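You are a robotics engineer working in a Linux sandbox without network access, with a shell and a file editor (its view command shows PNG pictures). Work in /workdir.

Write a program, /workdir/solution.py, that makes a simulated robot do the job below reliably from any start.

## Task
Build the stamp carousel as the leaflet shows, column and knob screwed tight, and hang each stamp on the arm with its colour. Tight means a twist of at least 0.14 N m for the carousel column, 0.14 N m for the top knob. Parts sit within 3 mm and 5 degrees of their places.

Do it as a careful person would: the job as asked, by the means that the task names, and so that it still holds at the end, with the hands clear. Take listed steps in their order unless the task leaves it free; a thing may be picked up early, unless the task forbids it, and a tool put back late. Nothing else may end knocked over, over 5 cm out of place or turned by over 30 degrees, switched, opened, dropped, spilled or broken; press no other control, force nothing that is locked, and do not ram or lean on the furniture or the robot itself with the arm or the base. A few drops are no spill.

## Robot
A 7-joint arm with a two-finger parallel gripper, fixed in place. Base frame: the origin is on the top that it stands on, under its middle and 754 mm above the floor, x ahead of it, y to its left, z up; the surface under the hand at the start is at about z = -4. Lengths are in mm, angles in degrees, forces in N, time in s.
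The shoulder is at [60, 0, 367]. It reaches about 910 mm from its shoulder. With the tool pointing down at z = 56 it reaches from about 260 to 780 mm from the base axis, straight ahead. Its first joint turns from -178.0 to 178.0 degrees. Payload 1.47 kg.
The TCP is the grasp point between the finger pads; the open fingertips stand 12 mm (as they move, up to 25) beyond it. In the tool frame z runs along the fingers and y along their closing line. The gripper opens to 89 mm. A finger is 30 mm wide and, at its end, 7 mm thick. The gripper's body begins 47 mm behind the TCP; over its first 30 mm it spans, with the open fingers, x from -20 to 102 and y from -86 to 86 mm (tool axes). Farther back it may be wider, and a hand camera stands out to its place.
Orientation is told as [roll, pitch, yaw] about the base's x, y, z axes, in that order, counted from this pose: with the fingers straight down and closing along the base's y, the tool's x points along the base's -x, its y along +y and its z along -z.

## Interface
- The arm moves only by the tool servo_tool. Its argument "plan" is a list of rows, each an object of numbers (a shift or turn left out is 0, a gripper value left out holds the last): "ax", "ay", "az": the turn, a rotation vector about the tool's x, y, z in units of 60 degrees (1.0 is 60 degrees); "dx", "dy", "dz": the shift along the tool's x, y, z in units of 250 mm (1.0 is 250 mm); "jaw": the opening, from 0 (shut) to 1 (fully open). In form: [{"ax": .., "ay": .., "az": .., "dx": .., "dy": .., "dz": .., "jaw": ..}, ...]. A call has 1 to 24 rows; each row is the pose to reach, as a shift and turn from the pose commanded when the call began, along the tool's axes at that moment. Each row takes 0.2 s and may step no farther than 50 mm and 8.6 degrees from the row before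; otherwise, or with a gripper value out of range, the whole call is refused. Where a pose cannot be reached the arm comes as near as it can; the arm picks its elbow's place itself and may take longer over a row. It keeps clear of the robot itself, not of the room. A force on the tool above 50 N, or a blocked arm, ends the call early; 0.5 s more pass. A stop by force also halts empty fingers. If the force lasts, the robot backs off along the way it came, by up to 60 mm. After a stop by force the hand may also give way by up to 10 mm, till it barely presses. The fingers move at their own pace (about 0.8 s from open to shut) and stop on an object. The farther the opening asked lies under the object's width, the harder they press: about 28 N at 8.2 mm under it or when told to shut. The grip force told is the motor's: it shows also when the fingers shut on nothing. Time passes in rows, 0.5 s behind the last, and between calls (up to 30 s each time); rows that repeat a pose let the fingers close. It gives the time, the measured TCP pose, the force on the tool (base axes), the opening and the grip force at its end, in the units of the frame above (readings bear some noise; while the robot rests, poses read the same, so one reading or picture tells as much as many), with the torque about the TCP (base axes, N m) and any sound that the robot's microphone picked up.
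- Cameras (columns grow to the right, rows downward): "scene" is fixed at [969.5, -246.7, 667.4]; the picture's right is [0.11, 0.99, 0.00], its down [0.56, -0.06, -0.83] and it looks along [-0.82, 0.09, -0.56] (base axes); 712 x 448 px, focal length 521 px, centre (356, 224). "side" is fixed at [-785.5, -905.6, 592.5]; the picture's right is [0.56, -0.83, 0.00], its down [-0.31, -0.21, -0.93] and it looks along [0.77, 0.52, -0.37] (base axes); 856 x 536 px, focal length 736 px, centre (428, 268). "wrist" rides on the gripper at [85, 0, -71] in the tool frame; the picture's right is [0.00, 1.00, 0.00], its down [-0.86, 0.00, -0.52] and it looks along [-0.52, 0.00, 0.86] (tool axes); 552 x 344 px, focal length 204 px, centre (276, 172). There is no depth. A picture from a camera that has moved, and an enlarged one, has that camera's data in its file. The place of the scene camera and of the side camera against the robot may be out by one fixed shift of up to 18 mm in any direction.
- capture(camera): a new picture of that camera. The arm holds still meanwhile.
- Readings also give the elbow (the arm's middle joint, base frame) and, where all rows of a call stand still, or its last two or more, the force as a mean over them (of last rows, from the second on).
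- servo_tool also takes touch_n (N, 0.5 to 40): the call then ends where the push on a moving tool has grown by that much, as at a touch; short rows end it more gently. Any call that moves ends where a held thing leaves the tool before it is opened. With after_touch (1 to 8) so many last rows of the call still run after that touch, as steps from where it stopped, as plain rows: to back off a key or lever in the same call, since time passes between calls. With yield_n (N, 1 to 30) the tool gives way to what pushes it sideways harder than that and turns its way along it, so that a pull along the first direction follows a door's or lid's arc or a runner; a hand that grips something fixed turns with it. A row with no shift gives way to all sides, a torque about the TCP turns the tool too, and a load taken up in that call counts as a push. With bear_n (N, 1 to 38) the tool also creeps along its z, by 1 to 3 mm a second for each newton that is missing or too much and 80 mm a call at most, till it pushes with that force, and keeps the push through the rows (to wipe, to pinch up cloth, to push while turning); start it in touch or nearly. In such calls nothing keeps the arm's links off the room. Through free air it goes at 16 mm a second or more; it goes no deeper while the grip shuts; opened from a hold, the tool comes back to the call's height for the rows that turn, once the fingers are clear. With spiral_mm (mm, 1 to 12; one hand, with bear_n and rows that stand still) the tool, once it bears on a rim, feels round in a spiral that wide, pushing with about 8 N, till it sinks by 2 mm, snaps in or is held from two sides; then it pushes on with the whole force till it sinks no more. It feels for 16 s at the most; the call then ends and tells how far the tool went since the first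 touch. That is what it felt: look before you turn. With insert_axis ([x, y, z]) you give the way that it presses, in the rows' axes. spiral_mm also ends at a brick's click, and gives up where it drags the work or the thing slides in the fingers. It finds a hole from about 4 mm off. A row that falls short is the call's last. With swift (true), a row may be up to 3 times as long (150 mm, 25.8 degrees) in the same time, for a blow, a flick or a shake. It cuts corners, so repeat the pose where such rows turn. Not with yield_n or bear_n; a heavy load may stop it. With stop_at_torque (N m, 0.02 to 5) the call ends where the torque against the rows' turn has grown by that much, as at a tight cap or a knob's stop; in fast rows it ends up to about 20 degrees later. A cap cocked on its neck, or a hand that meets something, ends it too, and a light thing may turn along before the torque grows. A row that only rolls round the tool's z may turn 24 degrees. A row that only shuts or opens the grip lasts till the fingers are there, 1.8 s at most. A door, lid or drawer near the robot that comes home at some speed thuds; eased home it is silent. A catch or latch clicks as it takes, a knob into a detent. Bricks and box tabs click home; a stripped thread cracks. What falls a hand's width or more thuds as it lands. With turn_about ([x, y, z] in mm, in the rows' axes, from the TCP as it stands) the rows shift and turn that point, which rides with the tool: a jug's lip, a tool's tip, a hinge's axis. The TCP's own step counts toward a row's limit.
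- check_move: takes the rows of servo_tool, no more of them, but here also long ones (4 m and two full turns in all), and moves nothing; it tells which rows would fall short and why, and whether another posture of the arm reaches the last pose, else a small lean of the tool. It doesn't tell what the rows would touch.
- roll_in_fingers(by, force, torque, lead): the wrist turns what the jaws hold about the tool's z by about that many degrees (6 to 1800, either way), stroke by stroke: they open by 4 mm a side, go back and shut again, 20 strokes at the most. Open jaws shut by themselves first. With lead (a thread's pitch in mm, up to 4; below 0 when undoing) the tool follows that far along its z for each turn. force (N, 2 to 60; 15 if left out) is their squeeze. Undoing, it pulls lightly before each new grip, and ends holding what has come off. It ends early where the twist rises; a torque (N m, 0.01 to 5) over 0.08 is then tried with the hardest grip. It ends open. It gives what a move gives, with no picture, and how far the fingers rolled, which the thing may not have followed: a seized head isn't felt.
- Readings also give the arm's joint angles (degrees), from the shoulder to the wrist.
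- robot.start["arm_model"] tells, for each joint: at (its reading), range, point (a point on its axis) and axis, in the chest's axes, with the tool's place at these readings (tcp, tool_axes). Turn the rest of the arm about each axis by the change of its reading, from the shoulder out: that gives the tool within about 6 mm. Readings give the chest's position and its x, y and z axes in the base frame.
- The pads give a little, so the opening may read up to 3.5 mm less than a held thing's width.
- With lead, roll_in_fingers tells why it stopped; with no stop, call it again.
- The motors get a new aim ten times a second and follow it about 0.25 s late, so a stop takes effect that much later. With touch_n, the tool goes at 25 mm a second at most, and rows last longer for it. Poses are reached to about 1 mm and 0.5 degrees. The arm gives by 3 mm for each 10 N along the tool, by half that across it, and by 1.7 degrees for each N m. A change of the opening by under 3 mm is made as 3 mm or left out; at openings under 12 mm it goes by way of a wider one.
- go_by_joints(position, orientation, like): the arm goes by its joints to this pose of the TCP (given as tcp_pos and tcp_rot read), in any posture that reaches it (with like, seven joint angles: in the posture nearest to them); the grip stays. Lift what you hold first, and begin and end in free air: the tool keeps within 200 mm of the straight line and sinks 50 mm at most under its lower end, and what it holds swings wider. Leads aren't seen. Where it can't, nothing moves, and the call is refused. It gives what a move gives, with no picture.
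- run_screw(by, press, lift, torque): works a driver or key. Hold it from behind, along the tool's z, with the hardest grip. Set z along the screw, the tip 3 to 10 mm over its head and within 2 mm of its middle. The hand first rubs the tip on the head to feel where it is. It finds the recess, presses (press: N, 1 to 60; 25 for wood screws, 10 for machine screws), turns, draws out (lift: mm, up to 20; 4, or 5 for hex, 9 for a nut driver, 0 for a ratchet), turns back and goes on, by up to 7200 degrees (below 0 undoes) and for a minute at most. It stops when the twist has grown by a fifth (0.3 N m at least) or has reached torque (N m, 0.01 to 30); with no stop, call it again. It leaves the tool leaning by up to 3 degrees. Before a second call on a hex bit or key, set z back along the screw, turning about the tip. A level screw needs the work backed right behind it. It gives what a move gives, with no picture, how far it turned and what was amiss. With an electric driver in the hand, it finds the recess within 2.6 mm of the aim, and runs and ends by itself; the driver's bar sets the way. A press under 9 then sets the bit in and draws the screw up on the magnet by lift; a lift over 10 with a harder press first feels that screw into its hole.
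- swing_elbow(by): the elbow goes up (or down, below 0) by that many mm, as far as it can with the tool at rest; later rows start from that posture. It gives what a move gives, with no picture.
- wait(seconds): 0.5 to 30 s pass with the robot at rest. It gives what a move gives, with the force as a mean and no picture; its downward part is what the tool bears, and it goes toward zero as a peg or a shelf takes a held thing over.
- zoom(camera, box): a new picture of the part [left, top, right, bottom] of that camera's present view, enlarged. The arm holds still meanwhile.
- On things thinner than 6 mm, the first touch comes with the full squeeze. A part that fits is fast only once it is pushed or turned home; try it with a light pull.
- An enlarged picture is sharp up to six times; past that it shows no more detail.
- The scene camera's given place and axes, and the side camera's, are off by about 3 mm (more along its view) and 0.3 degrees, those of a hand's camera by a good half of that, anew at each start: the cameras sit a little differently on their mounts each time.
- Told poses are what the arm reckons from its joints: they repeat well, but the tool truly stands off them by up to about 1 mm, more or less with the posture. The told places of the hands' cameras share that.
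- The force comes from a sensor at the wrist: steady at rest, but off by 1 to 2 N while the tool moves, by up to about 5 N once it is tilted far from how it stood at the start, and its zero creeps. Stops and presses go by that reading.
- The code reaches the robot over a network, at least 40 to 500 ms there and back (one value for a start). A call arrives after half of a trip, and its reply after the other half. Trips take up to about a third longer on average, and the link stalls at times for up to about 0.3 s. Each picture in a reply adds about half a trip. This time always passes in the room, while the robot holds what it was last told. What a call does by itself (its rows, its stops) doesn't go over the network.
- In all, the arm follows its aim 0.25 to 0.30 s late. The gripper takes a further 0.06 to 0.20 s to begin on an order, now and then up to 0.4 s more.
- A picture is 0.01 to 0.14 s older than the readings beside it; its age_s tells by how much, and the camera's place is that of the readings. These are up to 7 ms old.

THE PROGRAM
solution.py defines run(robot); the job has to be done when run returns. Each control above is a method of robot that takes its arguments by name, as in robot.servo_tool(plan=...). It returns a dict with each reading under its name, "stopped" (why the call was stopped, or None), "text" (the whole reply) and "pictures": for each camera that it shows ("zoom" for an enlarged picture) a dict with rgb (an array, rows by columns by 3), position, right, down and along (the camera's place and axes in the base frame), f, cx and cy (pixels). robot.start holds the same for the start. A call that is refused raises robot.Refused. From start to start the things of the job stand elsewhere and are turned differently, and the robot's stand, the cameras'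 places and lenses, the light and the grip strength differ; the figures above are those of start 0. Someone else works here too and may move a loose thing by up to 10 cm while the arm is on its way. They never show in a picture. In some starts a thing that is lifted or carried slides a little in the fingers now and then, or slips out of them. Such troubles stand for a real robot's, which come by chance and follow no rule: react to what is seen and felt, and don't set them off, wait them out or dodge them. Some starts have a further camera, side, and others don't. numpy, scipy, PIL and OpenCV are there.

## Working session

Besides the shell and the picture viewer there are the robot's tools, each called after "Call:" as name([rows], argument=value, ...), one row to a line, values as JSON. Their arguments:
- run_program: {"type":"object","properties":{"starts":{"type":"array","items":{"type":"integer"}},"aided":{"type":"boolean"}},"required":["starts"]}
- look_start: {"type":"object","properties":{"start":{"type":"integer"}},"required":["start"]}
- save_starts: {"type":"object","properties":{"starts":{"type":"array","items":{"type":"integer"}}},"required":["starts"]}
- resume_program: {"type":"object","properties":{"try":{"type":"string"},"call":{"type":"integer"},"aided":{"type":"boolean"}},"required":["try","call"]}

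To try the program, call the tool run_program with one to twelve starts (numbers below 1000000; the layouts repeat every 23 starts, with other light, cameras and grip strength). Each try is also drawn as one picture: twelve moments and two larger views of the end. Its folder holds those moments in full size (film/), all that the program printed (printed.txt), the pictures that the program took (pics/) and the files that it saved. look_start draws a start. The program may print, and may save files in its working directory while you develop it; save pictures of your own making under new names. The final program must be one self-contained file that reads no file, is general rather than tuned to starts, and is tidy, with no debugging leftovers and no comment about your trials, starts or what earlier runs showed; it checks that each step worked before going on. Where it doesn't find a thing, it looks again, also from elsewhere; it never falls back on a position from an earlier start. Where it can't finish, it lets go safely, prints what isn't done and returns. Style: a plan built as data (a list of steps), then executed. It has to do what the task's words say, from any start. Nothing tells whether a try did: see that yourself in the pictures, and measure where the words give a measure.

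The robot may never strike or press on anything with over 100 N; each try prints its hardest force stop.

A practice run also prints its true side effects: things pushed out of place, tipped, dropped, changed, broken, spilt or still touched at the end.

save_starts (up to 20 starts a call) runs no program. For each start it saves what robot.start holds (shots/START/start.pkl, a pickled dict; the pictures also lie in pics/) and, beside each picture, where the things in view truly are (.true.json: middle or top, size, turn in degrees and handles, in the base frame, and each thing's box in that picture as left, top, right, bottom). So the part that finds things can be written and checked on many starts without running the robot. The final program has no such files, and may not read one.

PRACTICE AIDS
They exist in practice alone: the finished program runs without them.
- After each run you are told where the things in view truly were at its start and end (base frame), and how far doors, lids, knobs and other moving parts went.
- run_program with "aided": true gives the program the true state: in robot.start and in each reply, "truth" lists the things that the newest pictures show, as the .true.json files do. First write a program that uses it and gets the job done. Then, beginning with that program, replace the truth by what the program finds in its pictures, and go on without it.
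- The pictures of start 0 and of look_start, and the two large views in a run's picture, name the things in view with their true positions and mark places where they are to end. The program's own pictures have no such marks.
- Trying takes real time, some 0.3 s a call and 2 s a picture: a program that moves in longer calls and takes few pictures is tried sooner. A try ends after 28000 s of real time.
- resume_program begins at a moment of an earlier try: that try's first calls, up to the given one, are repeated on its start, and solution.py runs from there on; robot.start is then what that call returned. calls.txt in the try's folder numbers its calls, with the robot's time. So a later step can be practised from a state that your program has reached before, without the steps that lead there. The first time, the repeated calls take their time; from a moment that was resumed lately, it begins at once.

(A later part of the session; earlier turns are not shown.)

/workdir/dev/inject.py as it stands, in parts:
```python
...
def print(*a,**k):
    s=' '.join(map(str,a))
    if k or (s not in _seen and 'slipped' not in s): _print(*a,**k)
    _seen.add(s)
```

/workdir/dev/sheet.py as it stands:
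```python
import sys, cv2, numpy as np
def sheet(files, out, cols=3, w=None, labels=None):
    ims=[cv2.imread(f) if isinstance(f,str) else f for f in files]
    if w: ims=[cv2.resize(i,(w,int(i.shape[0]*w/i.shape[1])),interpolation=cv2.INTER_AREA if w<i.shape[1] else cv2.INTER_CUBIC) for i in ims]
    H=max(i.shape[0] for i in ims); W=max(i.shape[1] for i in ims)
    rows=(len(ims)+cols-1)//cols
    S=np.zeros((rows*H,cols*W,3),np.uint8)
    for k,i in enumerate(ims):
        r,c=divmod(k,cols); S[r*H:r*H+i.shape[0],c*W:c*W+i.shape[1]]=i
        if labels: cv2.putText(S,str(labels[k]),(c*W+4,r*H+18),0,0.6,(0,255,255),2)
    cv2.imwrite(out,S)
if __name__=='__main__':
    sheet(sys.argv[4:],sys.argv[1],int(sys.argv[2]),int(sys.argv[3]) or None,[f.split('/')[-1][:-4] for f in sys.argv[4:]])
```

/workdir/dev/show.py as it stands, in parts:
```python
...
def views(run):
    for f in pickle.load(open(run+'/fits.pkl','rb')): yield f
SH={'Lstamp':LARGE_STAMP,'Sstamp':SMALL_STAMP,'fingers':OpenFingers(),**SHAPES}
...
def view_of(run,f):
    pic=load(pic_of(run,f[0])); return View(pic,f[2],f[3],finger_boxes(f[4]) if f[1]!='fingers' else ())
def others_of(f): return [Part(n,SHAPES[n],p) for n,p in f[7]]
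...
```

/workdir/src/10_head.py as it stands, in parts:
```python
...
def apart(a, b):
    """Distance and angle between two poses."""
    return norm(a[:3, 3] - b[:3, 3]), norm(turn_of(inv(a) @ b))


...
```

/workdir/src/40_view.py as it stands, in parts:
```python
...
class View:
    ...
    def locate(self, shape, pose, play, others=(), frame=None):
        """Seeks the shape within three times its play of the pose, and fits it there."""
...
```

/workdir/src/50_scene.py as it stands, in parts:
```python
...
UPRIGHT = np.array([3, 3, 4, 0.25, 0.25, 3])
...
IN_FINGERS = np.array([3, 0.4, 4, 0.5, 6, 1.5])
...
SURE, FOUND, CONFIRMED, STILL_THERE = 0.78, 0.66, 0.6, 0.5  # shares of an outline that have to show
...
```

```bash
cd /workdir && sed -n 651,735p runs/032_start130/log.txt | sed 's/  */ /g; s/, /,/g; s/\[ /[/g; s/^ *[0-9]* //; s/servo t [0-9.]* //; s/stopped in row/row/; s/the force on the tool changed.*/touch/; s/Tz [-0-9.]* //' | cut -c1-150
```

```text
INJECT knob [287.1 366.69 66.95]
#474 [287.4,366.3,85.3] F [0.38,-0.14,0.26] gap 0.0 [55,21,3,137,-2,22,107] 
TROUBLE the knob slipped out of the fingers
STEP screw on knob
#475 [276.8,438.3,341.9] F [0.5,0.1,0.1] gap 0.0 [59,3,5,110,0,66,124] 
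#476 [276.8,438.7,342.3] F [0.61,0.01,0.01] gap 88.7 [59,4,5,110,0,66,124] 
#477 go_by t 748.1 [287.5,366.4,439.8] F [0.6,0.0,-0.1] gap 88.7 [57,-25,0,129,0,56,0] 
examine knob [293. 386. -3.] 16
fit #480 knob q 0.96 [292.9 387.3 -1.7] tilt 0.1 yaw -0.0 E [-0.1 0.3 0.8] tt 180
ENTER True ['knob']
examine Lstamp [299. 6. -3.] 16
fit #482 Lstamp q 0.00 [298.7 6.4 -2.6] tilt 0.0 yaw 0.0 E [-49.3 37.4 3.9] tt 98
examine Lstamp [433. 163. -3.] 32
fit #483 Lstamp q 0.27 [423.7 173.2 -4.2] tilt 0.1 yaw 0.0 E [126.7 127.2 -54.7] tt 0
fit #483 Sstamp q 0.39 [420.5 178.8 -2.9] tilt 0.1 yaw -0.0 E [123.4 132.8 -53.4] tt 0
route knob cost 12.4 lean 35 [63. -16. 6. 140. -41. 42. -99.]
#484 go_by t 762.0 [289.0,390.5,343.1] F [0.7,-0.2,-0.3] gap 88.7 [63,-16,6,140,-41,42,-99] 
#485 [288.9,390.3,343.0] F [0.72,0.25,-0.34] gap 42.0 [63,-16,6,140,-41,42,-99] 
#487 [288.1,386.2,88.3] F [0.3,0.1,-0.3] gap 42.0 [58,22,7,137,-98,28,-38] 
fit #488 knob q 0.75 [293.9 387.6 0.3] tilt 0.1 yaw 0.0 E [0.9 0.7 2.8] tt 180
#489 [288.6,386.3,31.3] F [0.7,0.1,0.3] gap 42.0 [58,33,7,132,-108,31,-27] {'touch_n': 6} 
fit #490 knob q 0.50 [292.9 387.4 0.9] tilt 0.1 yaw -0.0 E [-0.1 0.4 3.4] tt 180
#491 [288.6,386.3,31.5] F [0.65,-0.09,0.4] gap 28.1 [58,33,7,132,-108,31,-27] 
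#492 [288.9,386.0,55.5] F [0.5,0.2,-0.2] gap 28.1 [57,29,7,135,-104,30,-32] 
carry cost 4.8 h 24
#494 [325.4,131.8,160.3] F [0.4,-0.1,0.1] gap 28.1 [40,1,5,150,-37,55,-32] 
#496 [345.1,4.6,260.6] F [0.0,-0.8,-0.1] gap 28.1 [26,-10,-7,141,-24,78,-30] 
fit #497 knob q 0.79 [344.5 3.8 231.3] tilt 2.0 yaw 0.2 E [1.7 3.1 4.8] tt 180
HOLD knob [2.38 -0.14 -3.59] turn [0.05 -1.9 -0.03] q 0.79 E [1.7 3.1 4.8] tt 180
fit #498 small wheel q 0.91 [341.2 -1.2 185.4] tilt 0.6 yaw -135.8 E [-0.8 -1.3 -1.6] tt 1 ty -136.0
GAUGE small wheel 4 0.91 [-1.45 -1.35] -0.1
#499 [343.1,1.1,259.4] F [0.2,-0.3,-0.1] gap 28.1 [26,-12,-8,142,-24,77,-30] 
#500 wait t 785.4 [343.0,1.1,259.3] F [0.21,-0.31,0.05] gap 28.1 [26,-12,-8,142,-24,77,-30] 
#501 [343.6,1.2,252.4] F [0.4,-0.4,0.6] gap 28.1 [26,-11,-8,142,-24,76,-30] {'touch_n': 3} STOP row 9: touch
#502 [343.0,-1.0,252.2] F [-0.6,-0.3,3.4] gap 28.1 [9,-6,-21,137,13,79,23] 
#503 [342.3,-0.9,255.4] F [0.5,-0.1,-0.4] gap 28.1 [9,-7,-21,137,13,80,23] 
#504 wait t 793.9 [342.3,-0.9,255.4] F [0.58,-0.23,-0.4] gap 28.1 [9,-7,-21,137,13,80,23] 
#505 [342.6,-0.8,252.0] F [0.8,-0.5,-0.1] gap 28.1 [9,-6,-21,137,13,79,23] 
PULL 0.45 height 12.732271661213218
TROUBLE the thread of the knob has not caught
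STEP screw on knob
#506 [366.4,10.8,343.7] F [0.0,-0.9,0.0] gap 28.1 [24,-12,-4,128,-22,92,-35] 
#507 go_by t 800.7 [371.5,8.8,342.8] F [0.4,-0.4,0.0] gap 28.1 [17,-12,1,128,-21,90,-37] 
fit #508 Sstamp q 1.00 [358.1 -215.8 -4. ] tilt 0.1 yaw 0.0 E [0.2 -1.8 -1.5] tt 0
#510 [342.7,-0.3,257.9] F [-0.1,-0.4,0.2] gap 28.1 [17,-12,1,142,-22,76,-32] 
fit #511 knob q 0.71 [345.1 4.3 232.6] tilt 8.2 yaw 0.0 E [5.9 8.6 9. ] tt 178
HOLD knob [3.97 0.21 -7.23] turn [-0.09 -8.06 -0.11] q 0.71 E [5.9 8.6 9. ] tt 178
TROUBLE the knob has turned in the fingers
STEP screw on knob
SETDOWN
route knob cost inf
TROUBLE there is no free way within the arm's reach
STEP screw on knob
#512 [371.1,8.8,342.3] F [0.0,-0.2,-0.6] gap 28.1 [17,-12,2,128,-21,90,-37] 
#513 go_by t 809.0 [390.2,3.2,342.0] F [0.4,-0.2,-0.2] gap 28.1 [-14,-16,25,130,-13,81,-47] 
fit #514 Sstamp q 0.97 [357.5 -215.9 -4.2] tilt 0.2 yaw 0.0 E [-0.4 -1.8 -1.7] tt 0
#516 [337.3,-7.7,254.0] F [-0.1,-0.4,-0.2] gap 28.1 [-12,-21,24,149,-12,67,-45] 
fit #517 knob q 0.63 [342. 1.1 230.6] tilt 2.3 yaw 0.1 E [5.2 9.4 11.1] tt 170
fit #518 knob q 0.77 [338.8 -3.7 232.4] tilt 57.3 yaw -0.6 E [6.3 11.9 8. ] tt 170
HOLD knob [2.93 -0.14 0.5 ] turn [0.65 -57.54 0.43] q 0.77 E [6.3 11.9 8. ] tt 170
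TROUBLE the knob has turned in the fingers
STEP screw on knob
#519 [390.7,2.7,343.5] F [-0.1,-0.6,-0.1] gap 28.1 [-12,-16,23,129,-13,82,-47] 
#519 go_by_joints REFUSED it found no way there; nothing moved {'position': [385.0,34.0,342.0],'orientation': [1.0,33.0,76.0],'like': [-55.0,-42.0,66.
#520 go_by t 816.0 [386.4,19.4,367.6] F [0.4,-0.2,-0.2] gap 28.1 [-25,-24,36,130,-7,81,4] 
#521 go_by t 817.9 [384.4,32.8,368.1] F [0.6,-0.5,0.2] gap 28.1 [-39,-32,51,130,-1,81,54] 
#522 go_by t 819.8 [385.2,34.3,342.5] F [0.1,-0.4,0.0] gap 28.1 [-55,-41,66,131,6,80,103] 
#524 [349.2,21.3,244.6] F [-3.7,-0.7,20.7] gap 28.1 [-44,-30,65,147,-2,64,120] 
fit #525 knob q 0.72 [344. -0.2 230.7] tilt 4.9 yaw 0.0 E [0.1 -1.3 8.1] tt 109
HOLD knob [-2.54 0.03 5.3 ] turn [-0.12 3.87 -0.01] q 0.72 E [0.1 -1.3 8.1] tt 109
fit #526 small wheel q 0.90 [342.4 -0.6 185.7] tilt 0.9 yaw -135.8 E [0.3 -0.8 -1.3] tt 1 ty -136.0
GAUGE small wheel 4 0.90 [-0.31 -0.72] -0.0
#527 [348.7,20.0,246.4] F [1.5,-3.1,6.0] gap 28.1 [-40,-31,59,149,1,62,116] 
#528 wait t 824.8 [348.6,20.5,246.4] F [1.16,-2.54,6.31] gap 28.1 [-40,-31,59,149,1,62,116] 
#529 [348.9,20.6,246.3] F [0.4,-0.8,1.4] gap 28.1 [-40,-31,59,149,1,62,116] {'touch_n': 3} STOP row 3: touch
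#530 [362.0,-8.9,246.1] F [0.6,0.9,5.0] gap 28.1 [-97,-29,82,132,31,87,170] 
#531 [360.6,-9.7,249.2] F [0.4,0.0,-0.2] gap 28.1 [-96,-31,81,132,31,88,169] 
#532 wait t 832.1 [360.6,-9.6,249.2] F [0.39,-0.29,-0.23] gap 28.1 [-96,-31,81,132,31,88,169] 
#533 [361.3,-8.9,246.5] F [0.4,-0.5,0.7] gap 28.1 [-97,-33,81,132,33,88,168] 
PULL 6.54 height 21.032384251369365
#534 [361.3,-8.8,246.5] F [0.33,-0.23,-0.08] gap 42.0 [-97,-33,82,132,33,88,167] {'heard': 'thud'}
#535 [361.2,-8.3,310.7] F [0.5,-0.6,-0.6] gap 42.0 [-95,-41,72,125,33,102,164] {'heard': 'thud'}
fit #536 knob q 0.58 [341.8 -1.5 206.7] tilt 0.0 yaw 0.0 E [-177.2 -2.5 286.2] tt 89
STATE 11 call 536
STEP tighten knob
```

```bash
cd /workdir && for d in runs/0*_*; do if [ -f $d/log.txt ] && ! grep -q INJECT $d/log.txt; then n=$(grep -n "slipped out" $d/log.txt | head -3 | cut -d: -f1); for k in $n; do echo "${d#runs/} $(sed -n "${k}p" $d/log.txt | sed 's/.*TROUBLE the //; s/ slipped.*//') | $(sed -n "$((k-1))p" $d/log.txt | sed 's/  */ /g; s/F \[.*STOP//' | cut -c1-120)"; done; fi; done; ls runs | cut -c1-3 | uniq -c | tr '\n' ' '
```

```text
021_start9 green stamp |  815 #245 servo t 555.2 [718.0, -463.9, 338.8]  stopped in row 7: the held thing left the tool; the commanded pose is no
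024_start40 white stamp | 1166 #485 go_by t 895.9 [162.5, -467.6, 402.6]  the held thing left the tool; the commanded pose is now the measured one
024_start40 white stamp | 1326 #577 go_by t 1055.1 [226.4, -416.3, 434.4]  the held thing left the tool; the commanded pose is now the measured on
024_start42 yellow stamp |  454 #185 servo t 331.4 [194.0, -554.7, 370.1]  stopped in row 9: the held thing left the tool; the commanded pose is no
024_start9 orange stamp | 1971 #638 servo t 1353.6 [555.4, -397.7, 350.6]  stopped in row 8: the held thing left the tool; the commanded pose is n
025_start42 white stamp | 1014 #520 go_by t 943.6 [404.6, -263.8, 386.8]  the held thing left the tool; the commanded pose is now the measured one
025_start43 red stamp |  669 #316 servo t 504.6 [397.1, -394.0, 121.4]  stopped in row 7: the held thing left the tool; the commanded pose is no
027_start42 spacer |  369 #297 servo t 511.6 [293.5, -49.0, 298.9]  stopped in row 19: the held thing left the tool; the commanded pose is no
030_start107 red stamp |  490 #280 servo t 478.1 [242.1, -135.7, 156.2]  stopped in row 4: the held thing left the tool; the commanded pose is no
030_start112 spacer |  570 #333 servo t 474.6 [279.5, 309.7, 140.9]  stopped in row 4: the held thing left the tool; the commanded pose is now
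030_start117 spacer |  597 #341 go_by t 513.9 [300.6, 294.3, 389.0]  the held thing left the tool; the commanded pose is now the measured one 
030_start119 green stamp |  967 #270 servo t 635.2 [188.1, -356.0, 205.5]  stopped in row 17: the held thing left the tool; the commanded pose is n
030_start120 blue stamp |  405 #257 servo t 373.1 [314.7, -170.3, 154.8]  stopped in row 21: the held thing left the tool; the commanded pose is n
030_start120 spacer |  528 #340 servo t 482.9 [623.8, 113.2, 140.0]  stopped in row 11: the held thing left the tool; the commanded pose is no
031_start150 column |  74 #66 servo t 59.6 [190.7, 187.7, 255.7]  stopped in row 4: the held thing left the tool; the commanded pose is now th
      1 003       1 004       1 005       1 006       1 007       1 008       1 009      10 010      12 011       5 012       2 013       1 014       1 015       1 016       1 017       1 018       1 019       8 020      10 021       1 022       1 023      12 024      10 025       4 026       4 027       8 028       8 029      12 030       6 031       2 032 
```

```bash
cd /workdir && grep -n -E "TROUBLE|INJECT" runs/032_start148/log.txt | head -20; sed -n 318,345p runs/032_start130/log.txt | sed 's/  */ /g; s/, /,/g; s/\[ /[/g; s/^ *[0-9]* //; s/servo t [0-9.]* //; s/stopped in row/row/; s/the force on the tool changed.*/touch/; s/Tz [-0-9.]* //' | cut -c1-150; cat dev/p6.py; cat dev/show.py; ls dev
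```

```text
152:  87 INJECT column [226.62  33.77 160.53]
154:  88 TROUBLE the column slipped out of the fingers
420: 488 INJECT blue stamp [295.45  -7.83 151.89]
422: 489 TROUBLE the blue stamp slipped out of the fingers
608: 690 TROUBLE not found: blue stamp
610: 690 TROUBLE not found
612: 690 TROUBLE not found
614: 691 TROUBLE not found
616: 691 TROUBLE not found
618: 692 TROUBLE not found
620: 692 TROUBLE not found
622: 692 TROUBLE not found
692: 849 TROUBLE the spacer sticks on the column
695: 852 TROUBLE the spacer slipped out of the fingers
1057:1264 TROUBLE not found: spacer
1059:1264 TROUBLE not found
1061:1264 TROUBLE not found
1063:1264 TROUBLE not found
1065:1264 TROUBLE not found
1067:1264 TROUBLE not found
INJECT green stamp [428.58 -3.47 159.29]
#234 [428.6,-3.6,195.1] F [0.06,0.08,0.19] gap 0.0 [-15,-6,15,148,3,38,110] 
TROUBLE the green stamp slipped out of the fingers
STEP hang green stamp
#235 [463.9,-343.0,382.4] F [0.0,0.2,0.6] gap 0.0 [-38,10,-3,95,0,75,109] 
#236 [464.1,-342.9,382.3] F [0.04,0.12,0.43] gap 88.7 [-38,10,-3,95,0,75,109] 
#237 go_by t 370.3 [439.8,-3.6,439.7] F [0.2,0.0,-0.1] gap 88.7 [-1,-35,0,137,0,59,0] 
examine Lstamp [479. -132. -3.] 16
fit #240 Lstamp q 0.23 [483.1 -135.3 -3.3] tilt 0.0 yaw 0.0 E [59.1 121.7 -0.8] tt 0
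examine Lstamp [422. 192. -3.] 32
fit #241 Lstamp q 0.29 [424.2 188.8 -2.3] tilt 0.1 yaw -0.0 E [128.2 143.9 -49.8] tt 2
fit #241 Sstamp q 0.38 [415.1 178.1 -2.4] tilt 0.0 yaw 0.0 E [119. 133.2 -49.9] tt 2
#242 go_by t 373.1 [413.1,139.4,439.7] F [0.0,-0.1,0.3] gap 88.7 [21,-35,1,136,0,59,0] 
examine Lstamp [355. -30. -3.] 16
fit #245 Lstamp q 0.21 [367.6 -25.4 -1.1] tilt 0.0 yaw 0.0 E [19.6 5.6 5.4] tt 98
examine Lstamp [433. -130. -3.] 16
fit #246 Lstamp q 0.25 [428.7 -159.6 13.8] tilt 92.9 yaw 64.4 E [85.1 84.5 -18.9] tt 0
#247 go_by t 380.0 [410.6,-146.0,440.0] F [0.2,0.0,0.4] gap 88.7 [-23,-35,0,137,0,59,0] 
examine Lstamp [429. -120. -3.] 16
fit #250 Lstamp q 0.33 [428. -116.7 -2. ] tilt 0.1 yaw -0.0 E [80.1 -85.6 4.5] tt 98
examine Lstamp [343. -28. -3.] 16
fit #251 Lstamp q 0.87 [377.5 -29.8 15.4] tilt 93.7 yaw 177.1 E [-3.8 3.1 -13.7] tt 98
examine Lstamp [422. 197. -3.] 32
fit #252 Lstamp q 0.24 [425.1 186.5 -3.3] tilt 0.1 yaw 0.0 E [129.1 141.5 -50.8] tt 2
fit #252 Sstamp q 0.34 [417.8 182.9 -4.2] tilt 0.0 yaw 0.0 E [121.8 137.9 -51.7] tt 2
fit #252 Lstamp q 0.41 [407. 213.2 16.8] tilt 96.9 yaw -14.0 E [143.3 160.4 -68.2] tt 2
fit #252 Sstamp q 0.45 [414.6 168.2 8.6] tilt 90.3 yaw 85.5 E [121.2 156.6 -72.6] tt 2
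#253 go_by t 389.6 [239.4,-364.6,439.4] F [0.2,-0.1,-0.1] gap 88.7 [-63,-33,-1,138,0,51,0] 
from p1 import *
def restore(run,k):
    S=pickle.load(open(f'/workdir/runs/{run}/s{k}.pkl','rb')); sc=Scene(None)
    for n,(po,q,m) in S['parts'].items(): p=sc.parts[n]; p.pose,p.quality,p.mounted=po,q,m
    pl=Planner(S['start'],sc); sc.yaws,sc.board,_,pl.bounds,pl.homes=S['rest'][:5]; return sc,pl
if __name__=='__main__':
    sc,pl=restore('027_start39',11); p=sc.parts['knob']
    oa=Chain.advance
    def adv(s,g,j):
        o,c=oa(s,g,j); k=c.argmin(); print(len(g),np.isfinite(c).sum(),g[k,:3,3],j[k].round(),o[k].round(),c[k].round(1)); return o,c
    Chain.advance=adv
    print(pl.to_turn(p).cost)
"""show.py run N[:k] ... : overlay the fits made on picture N"""
from v import *
from util import load
def views(run):
    for f in pickle.load(open(run+'/fits.pkl','rb')): yield f
SH={'Lstamp':LARGE_STAMP,'Sstamp':SMALL_STAMP,'fingers':OpenFingers(),**SHAPES}
def pic_of(run,n):
    calls=[int(l.split()[0]) for l in open(run+'/calls.txt') if 'zoom' in l or 'capture' in l]
    files=sorted((f for f in glob.glob(run+'/pics/*.png') if '/000_' not in f),key=lambda f:int(f.split('/')[-1].split('_')[0]))
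    return files[calls.index(n)]
def view_of(run,f):
    pic=load(pic_of(run,f[0])); return View(pic,f[2],f[3],finger_boxes(f[4]) if f[1]!='fingers' else ())
def others_of(f): return [Part(n,SHAPES[n],p) for n,p in f[7]]
if __name__=='__main__':
    ims=[];lab=[]
    for a in sys.argv[1:]:
        if 'start' in a: run='/workdir/runs/'+a; F=list(views(run)); continue
        n,_,k=a.partition(':'); c=[f for f in F if f[0]==int(n)]
        if not c: ims.append(cv2.imread(pic_of(run,int(n)))); lab.append(n); continue
        f=c[int(k)] if k else max(c,key=lambda f:f[10])
        v=view_of(run,f); v.image=255*(v.image/255)**.75
        ims.append(cv2.resize(draw(v,SH[f[1]],f[9],None,others_of(f),up=2),None,fx=.5,fy=.5,interpolation=cv2.INTER_AREA)); lab.append(f'{n} {f[1]} {f[10]:.2f}')
    sheet(ims,'/workdir/dev/a.png',min(3,len(ims)),None,lab)
a.png
a.txt
b.png
b.txt
base0.py
c1.py
c2.py
cal.pkl
col.pkl
drop.py
e.py
ed.py
exp1.py
exp10.py
exp2.py
exp3.py
exp4.py
exp5.py
exp6.py
exp7.py
exp8.py
exp9.py
f1.py
hooks.py
ik1.py
ik2.py
inject.py
k1.pkl
k1.py
k2.py
k3.py
k4.py
kin0.py
lf.py
o1.txt
o2.txt
p1.py
p2.py
p3.py
p4.py
p5.py
p6.py
p7.py
p8.py
q1.py
refit.py
scene_0.png
scene_12.png
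sheet.py
show.py
side_0.png
side_12.png
src_025
src_028
src_030
st.py
t1.py
t10.py
t11.py
t12.py
t2.py
t20.py
t21.py
t3.py
t4.py
t5.py
t6.py
t7.py
t8.py
t9.py
t_cal.py
util.py
v.py
wrist_0.png
wrist_12.png
```

```bash
cd /workdir/dev && python show.py 032_start130 238 239 249 251 480 488 && cat v.py p1.py ed.py util.py | head -90
```

```text
import sys,glob,pickle,time
sys.path.insert(0,'/workdir/dev')
from sheet import sheet
import numpy as np
def P(*a): pass
np.set_printoptions(precision=2,suppress=True,linewidth=170)
exec(compile(''.join(open(f).read() for f in sorted(glob.glob('/workdir/src/*.py'))),'sol','exec'))
RUNS={int(f.split('start')[1].split('/')[0]):f for f in sorted(glob.glob('/workdir/runs/011_start*/views.pkl'))}
def data(i):
    out,tr,st=pickle.load(open(RUNS[i],'rb'))
    class R: start=st
    mount=inv(Arm(R).pose)@camera_pose(st['pictures']['wrist'])
    return out,tr,st,mount
def shape_of(t):
    n=t['name']
    if 'stamp' in n: return LARGE_STAMP if t['size'][0]>30 else SMALL_STAMP
    for k in SHAPES:
        if k in n: return SHAPES[k]
def pose_of(t):
    return pose_at(t['centre'][:2]+[t['foot_top_z'][0]],t['yaw']*UP)
def draw(view,shape,pose,s=None,others=(),up=1,crop=None):
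    im=cv2.resize(view.image.astype(np.uint8)[:,:,::-1],None,fx=up,fy=up,interpolation=cv2.INTER_CUBIC).copy()
    _,px,n,sh=view.edges(shape,pose,others,2)
    for p in px: cv2.circle(im,tuple(((p+.5)*up-.5).round().astype(int).tolist()),0 if up<2 else 1,(0,0,255),-1)
    if s is not None and s.pixels is not None:
        for p in s.pixels: cv2.circle(im,tuple(((p+.5)*up-.5).round().astype(int).tolist()),0 if up<2 else 1,(0,255,0),-1)
    if crop and len(px):
        lo=np.maximum((px.min(0)-crop)*up,0).astype(int); hi=((px.max(0)+crop)*up).astype(int); im=im[lo[1]:hi[1],lo[0]:hi[0]]
    return im
from v import *
from util import truth
ORDER=['column','large wheel','yellow stamp','green stamp','blue stamp','red stamp','spacer','small wheel','knob','white stamp','teal stamp','purple stamp','orange stamp']
def world(i):
    st=pickle.load(open(f'/workdir/shots/{i}/start.pkl','rb')); sc=Scene(None)
    for t in truth(i):
        if 'size' not in t or not shape_of(t): continue
        c=[p for p in sc.parts.values() if p.shape is shape_of(t) and not p.quality]
        if c: c[0].pose=pose_of(t); c[0].quality=1
    sc.foot.pose=pose_at(sc.foot.pose[:3,3])
    if sc.parts['spacer'].quality and sc.parts['column'].quality: sc.note_board(); [sc.settle(p) for p in sc.known()]
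    pl=Planner(st,sc); pl.note_bounds(); return sc,pl
def lean_of(h): return round(float(np.degrees(np.arcsin(-h[2,0]))))
if __name__=='__main__':
  for i in map(int,sys.argv[1:]):
    sc,pl=world(i); t0=time.time(); d=sc.foot.middle-pl.axis
    pl.choose_yaw(); row=["yaw %d %.0fs"%((sc.yaws["large wheel"]-bearing(d)+.1)%90,time.time()-t0)]
    for n in ORDER:
        p=sc.parts[n]
        if p.quality:
            r=pl.to_fetch(p)
            row.append('%s %.0f/%d'%(n[:3],r.cost,lean_of(r.hold)) if r.cost<99 else n[:3]+' XX')
        p.quality=1; p.mounted=True; p.pose=sc.place_of(n)
        if n in THREAD_LENGTH: row.append('T%.0f'%pl.to_turn(p).cost)
    print(i,'r%.0f az%.0f'%(norm(d[:2]),bearing(d)),' '.join(row),'%.0fs'%(time.time()-t0),flush=True)
def sub(p,*pairs):
    import glob
    p=glob.glob('/workdir/src/%s*'%p)[0] if p[0].isdigit() else p
    s=open(p).read()
    for a,b in zip(pairs[::2],pairs[1::2]):
        if isinstance(a,tuple):
            i=s.index(a[0]); j=s.index(a[1],i+1) if a[1] else len(s); s=s[:i]+b+s[j:]
        else:
            assert s.count(a)==1,(p,a,s.count(a))
            s=s.replace(a,b)
    open(p,'w').write(s)
import json,cv2,numpy as np,glob,pickle
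from sheet import sheet
def load(f):
    f=f[:-4] if f.endswith('.png') else f
    j=json.load(open(f+'.json')); p={k:(np.array(v) if isinstance(v,list) else v) for k,v in j.items()}
    p['rgb']=cv2.imread(f+'.png')[:,:,::-1].copy(); return p
def proj(p,P):
    d=np.asarray(P,float)-p['position']; z=d@p['along']
    return np.stack([p['cx']+p['f']*(d@p['right'])/z,p['cy']+p['f']*(d@p['down'])/z],-1)
def back(p,uv,z):
    d=p['along']+p['right']*(uv[0]-p['cx'])/p['f']+p['down']*(uv[1]-p['cy'])/p['f']
    return p['position']+d*(z-p['position'][2])/d[2]
def rect(p,O,U,V,ur,vr,s,grid=10,gamma=0.7):
    u=np.arange(ur[0],ur[1],1/s); v=np.arange(vr[1],vr[0],-1/s)
    P=np.array(O,float)+u[None,:,None]*np.array(U,float)+v[:,None,None]*np.array(V,float)
    m=(proj(p,P)-0.5).astype(np.float32)
    im=cv2.remap(p['rgb'],m[...,0],m[...,1],cv2.INTER_CUBIC)[:,:,::-1]
    im=(255*(im/255.)**gamma).astype(np.uint8).copy(); o=im.copy()
    if grid:
        for g in range(int(np.ceil(ur[0]/grid))*grid,int(ur[1]),grid):
            x=int(round((g-ur[0])*s)); cv2.line(o,(x,0),(x,len(v)),(0,255,255),1)
        for g in range(int(np.ceil(vr[0]/grid))*grid,int(vr[1]),grid):
            y=int(round((vr[1]-g)*s)); cv2.line(o,(0,y),(len(u),y),(0,255,255),1)
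        im=cv2.addWeighted(im,.72,o,.28,0)
        for g in range(int(np.ceil(ur[0]/grid))*grid,int(ur[1]),grid):
```

View /workdir/dev/a.png

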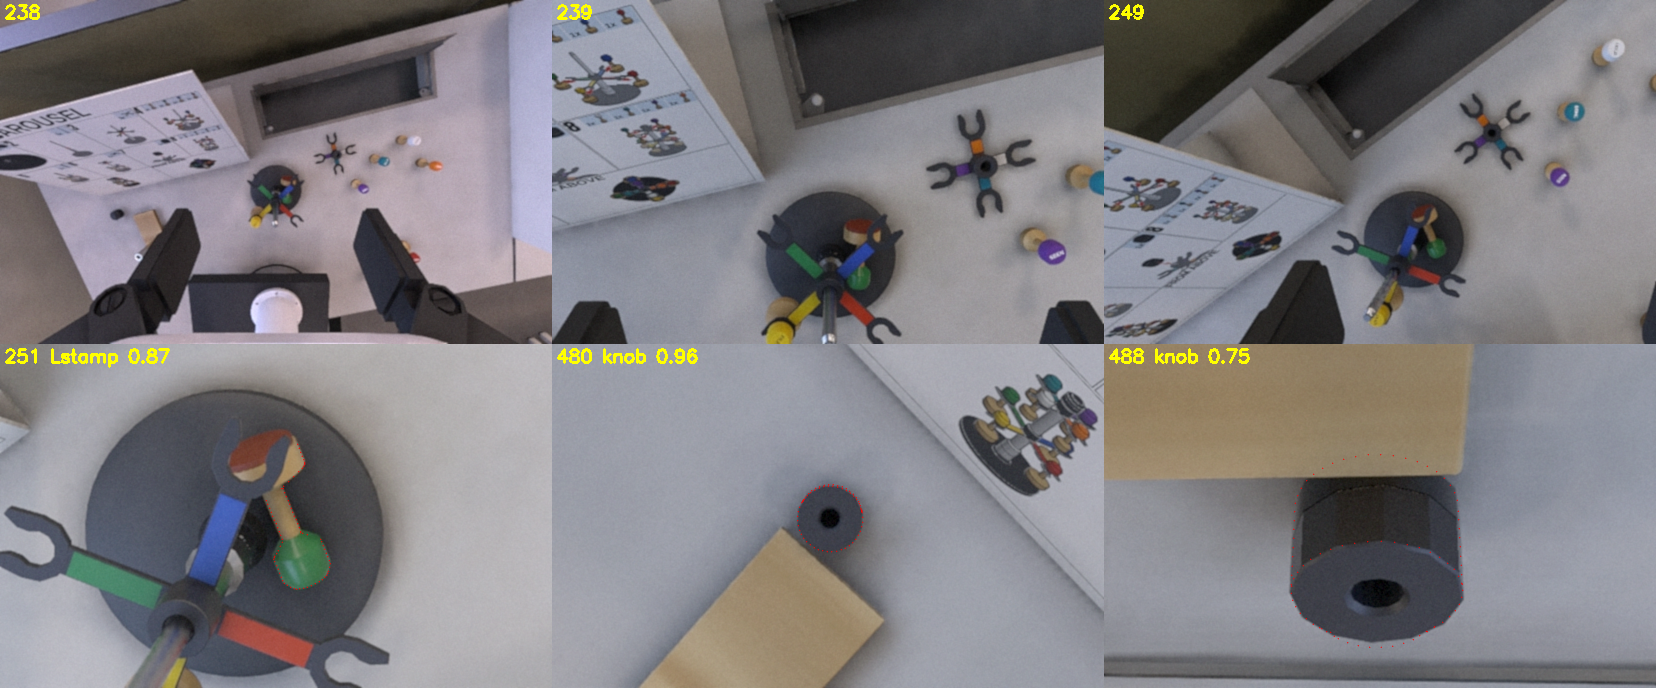

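```bash
cd /workdir && ./tb 032_start148 22 3 12 150; grep -h "HOLD" runs/03[01]_*/log.txt runs/029_*/log.txt | sed -E 's/^ *[0-9]+ HOLD //; s/\[ */[/g' | python3 -c "
import sys,re,collections,numpy as np
D=collections.defaultdict(list)
for l in sys.stdin:
    n=l.split(' [')[0]; v=[float(x) for x in re.findall(r'-?\d+\.\d*',l)][:7]; D['stamp' if 'stamp' in n else n].append(v)
np.set_printoptions(precision=2,suppress=True,linewidth=170)
for n,v in D.items():
    v=np.array(v); print(n,len(v),'q',np.quantile(v[:,6],[0,.1,.5]),'|turn|',np.quantile(abs(v[:,4]),[.5,.8,.9,.97,1]),'|dz|',np.quantile(abs(v[:,2]),[.5,.9,1]))
"
```

```text
#486 [231.4,99.3,206.1] F [-0.5,-0.3,-0.1] gap 17.1 [18,-41,9,171,12,60,17] 
fit #487 Sstamp q 0.96 [174.4 -143. -11.7] tilt 0.0 yaw 0.2 E [0.4 2.1 -3.2] tt 0
#489 [241.0,-23.3,295.2] F [0.1,0.2,0.1] gap 17.1 [-4,-53,-7,161,-1,81,23] 
fit #490 spacer q 0.70 [242.2 -23.4 221.9] tilt 7.6 yaw 0.6 E [-1.1 1.7 21.6] tt 1
HOLD spacer [-5.34 -0. -0.57] turn [0.24 7.64 -0.57] q 0.70 E [-1.1 1.7 21.6] tt 1
fit #491 large wheel q 0.80 [240.9 -21.2 84.4] tilt 1.8 yaw -53.9 E [0.7 1.5 -2.6] tt 2 ty -54.0
GAUGE large wheel 4 0.80 [0.74 0.94] 0.1
#492 [247.3,-25.7,293.1] F [0.0,0.0,-0.2] gap 17.1 [-3,-42,-9,156,0,83,22] 
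#493 [247.0,-25.7,269.0] F [0.2,-0.1,-0.2] gap 17.1 [-4,-41,-9,159,0,78,21] {'touch_n': 4} 
#494 [247.4,-25.8,268.3] F [-0.6,0.6,0.4] gap 17.1 [-4,-41,-9,159,0,78,21] {'touch_n': 6} STOP row 2: touch
#495 [246.3,-25.6,203.2] F [-0.67,0.18,0.92] gap 16.8 [-4,-33,-10,166,-1,63,20] {'bear_n': 5} {'the tool went since the first touch': [-1.3,0.4,-64.5]
FEEL None [-1.3,0.4,-64.5]
#496 [246.2,-25.5,203.2] F [-0.8,0.3,0.7] gap 17.1 [-4,-33,-10,167,-1,63,20] {'touch_n': 6} STOP row 2: touch
#497 [245.3,-24.8,203.6] F [0.15,1.21,4.5] gap 16.8 [-4,-34,-10,167,0,63,20] {'bear_n': 5} STOP row 2: it sank and bears again,or is held from two sid
FEEL row 2: it sank and bears again,or is held from two sides; the commanded pose is now the measured one [-1.0,0.9,0.3]
#498 [245.5,-24.9,203.5] F [-0.4,-1.8,0.5] gap 16.8 [-4,-34,-10,167,0,63,20] {'touch_n': 6} STOP row 3: touch
#499 [244.8,-25.6,203.6] F [0.22,0.03,4.14] gap 16.8 [-5,-35,-10,168,0,63,21] {'bear_n': 5} {'the tool went since the first touch': [-1.0,-1.0,0.1]}
FEEL None [-1.0,-1.0,0.1]
#500 [244.8,-25.5,203.7] F [1.9,-0.9,0.4] gap 16.8 [-5,-35,-10,168,0,63,21] {'touch_n': 6} STOP row 2: touch
TROUBLE the spacer sticks on the column
STEP slide on spacer
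#501 [280.0,-30.1,335.0] F [-0.5,-0.1,-0.1] gap 0.0 [-4,-43,-6,150,0,83,22] STOP row 5: the held thing left the tool; the commanded pose is now the me
TROUBLE the spacer slipped out of the fingers
STEP slide on spacer
#502 [402.2,-53.2,380.2] F [-0.5,-0.3,0.0] gap 0.0 [-3,-18,-7,125,1,82,20] 
#503 [402.1,-53.2,380.1] F [-0.39,-0.13,-0.09] gap 88.8 [-3,-18,-7,125,1,82,20] 
column 25 q [0.65 0.75 0.8 ] |turn| [0.18 0.61 0.86 1.61 2.77] |dz| [0.65 1.55 1.7 ]
large wheel 20 q [0.79 0.8  0.85] |turn| [0.21 0.41 0.46 0.5  0.51] |dz| [0.17 0.73 0.88]
stamp 151 q [0.78 0.88 0.94] |turn| [0.39 0.69 0.86 1.1  2.22] |dz| [1.45 2.58 4.37]
spacer 18 q [0.54 0.74 0.8 ] |turn| [0.62 1.24 1.78 2.48 2.86] |dz| [1.61 4.04 8.47]
small wheel 18 q [0.77 0.8  0.86] |turn| [0.11 0.28 0.44 0.64 0.72] |dz| [0.4  1.04 4.5 ]
knob 18 q [0.56 0.68 0.77] |turn| [0.39 2.14 2.64 3.29 3.53] |dz| [0.53 1.39 3.63]
```

```bash
cd /workdir && grep -B2 "HOLD spacer" runs/03[012]_*/log.txt runs/029_*/log.txt | grep -E "fit #[0-9]+ spacer" | sed -E 's/runs.//; s/.log.txt-* *[0-9]+ +fit//; s/  */ /g' | awk '{print $1,$2,$5,$0}' | sort -k3 -n | head -6 | cut -c1-150; cd dev; python show.py 032_start148 490 $(cd ..; grep -B2 "HOLD spacer" runs/03[01]_*/log.txt runs/029_*/log.txt | grep -E "fit #[0-9]+ spacer" | sed -E 's/runs.//; s/.log.txt-* *[0-9]+ +fit//; s/  */ /g; s/#//' | awk '{print $1,$2,$5}' | sort -k3 -n | head -3 | cut -d' ' -f1,2 | tail -2)
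```

```text
029_start100 #330 0.54 029_start100 #330 spacer q 0.54 [329.4 110.4 225.9] tilt 1.2 yaw -0.3 
029_start100 #329 0.64 029_start100 #329 spacer q 0.64 [328.1 109.4 225.6] tilt 0.2 yaw -0.3 
032_start148 #490 0.70 032_start148 #490 spacer q 0.70 [242.2 -23.4 221.9] tilt 7.6 yaw 0.6 E [-1.1 1.7 21.6] tt 1
030_start109 #320 0.72 030_start109 #320 spacer q 0.72 [ 223.5 -223.9 213.2] tilt 1.5 yaw -0.1 
030_start111 #301 0.75 030_start111 #301 spacer q 0.75 [ 296.5 -175.8 222.4] tilt 0.5 yaw -0.0 
030_start112 #361 0.75 030_start112 #361 spacer q 0.75 [310.4 -29.9 222.2] tilt 1.6 yaw -0.3 
```

View /workdir/dev/a.png

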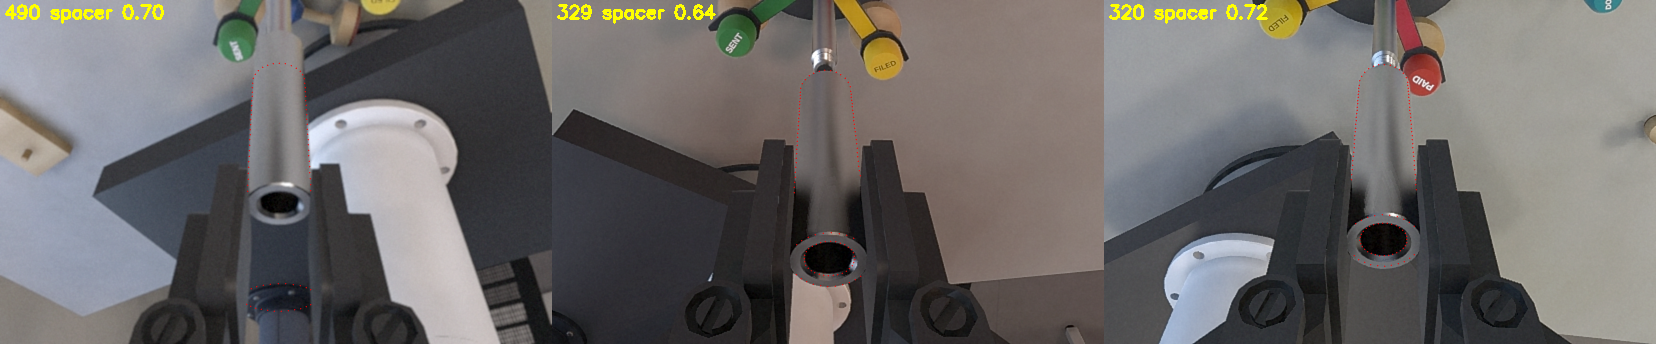

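```bash
cd /workdir/dev && cat > h1.py <<'E'
from show import *
import collections
W=np.array([5,0.4,8,0.5,17,2]); M=collections.defaultdict(list)
for run in sorted(glob.glob('/workdir/runs/029_*')+glob.glob('/workdir/runs/03[012]_*')):
    for f in views(run):
        if np.array_equal(f[6],UPRIGHT) and f[5][2,3]>45: M[f[1]].append(f[10])
        if np.array_equal(f[6],IN_FINGERS) and f[10]<SURE:
            v=view_of(run,f); t=time.time(); s=v.locate(SH[f[1]],f[5],W,others_of(f),f[8])
            d=apart(s.pose,f[9])
            if s.quality>f[10]+0.04 or d[0]>4: print(run[-12:],f[0],f[1],'%.2f %.2f'%(f[10],s.quality),'%.1f mm %.1f deg'%d,'%.1fs'%(time.time()-t))
for k,v in M.items(): print(k,len(v),np.sort(v)[:12])
E
python h1.py
```

```text
030_start109 320 spacer 0.72 0.50 10.3 mm 1.4 deg 0.3s
032_start130 517 knob 0.63 0.76 4.9 mm 55.3 deg 0.2s
032_start148 490 spacer 0.70 0.76 24.0 mm 5.3 deg 0.3s
large wheel 22 [0.74 0.78 0.8  0.8  0.81 0.81 0.81 0.82 0.82 0.83 0.83 0.84]
Lstamp 90 [0.   0.   0.   0.   0.63 0.63 0.64 0.64 0.71 0.71 0.77 0.77]
spacer 19 [0.8  0.87 0.87 0.88 0.88 0.88 0.89 0.89 0.89 0.9  0.9  0.91]
small wheel 19 [0.86 0.86 0.86 0.87 0.87 0.87 0.88 0.88 0.88 0.89 0.89 0.89]
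knob 47 [0.27 0.32 0.34 0.35 0.37 0.38 0.42 0.43 0.46 0.58 0.62 0.72]
Sstamp 148 [0.58 0.6  0.64 0.64 0.65 0.65 0.66 0.66 0.67 0.68 0.68 0.69]
```

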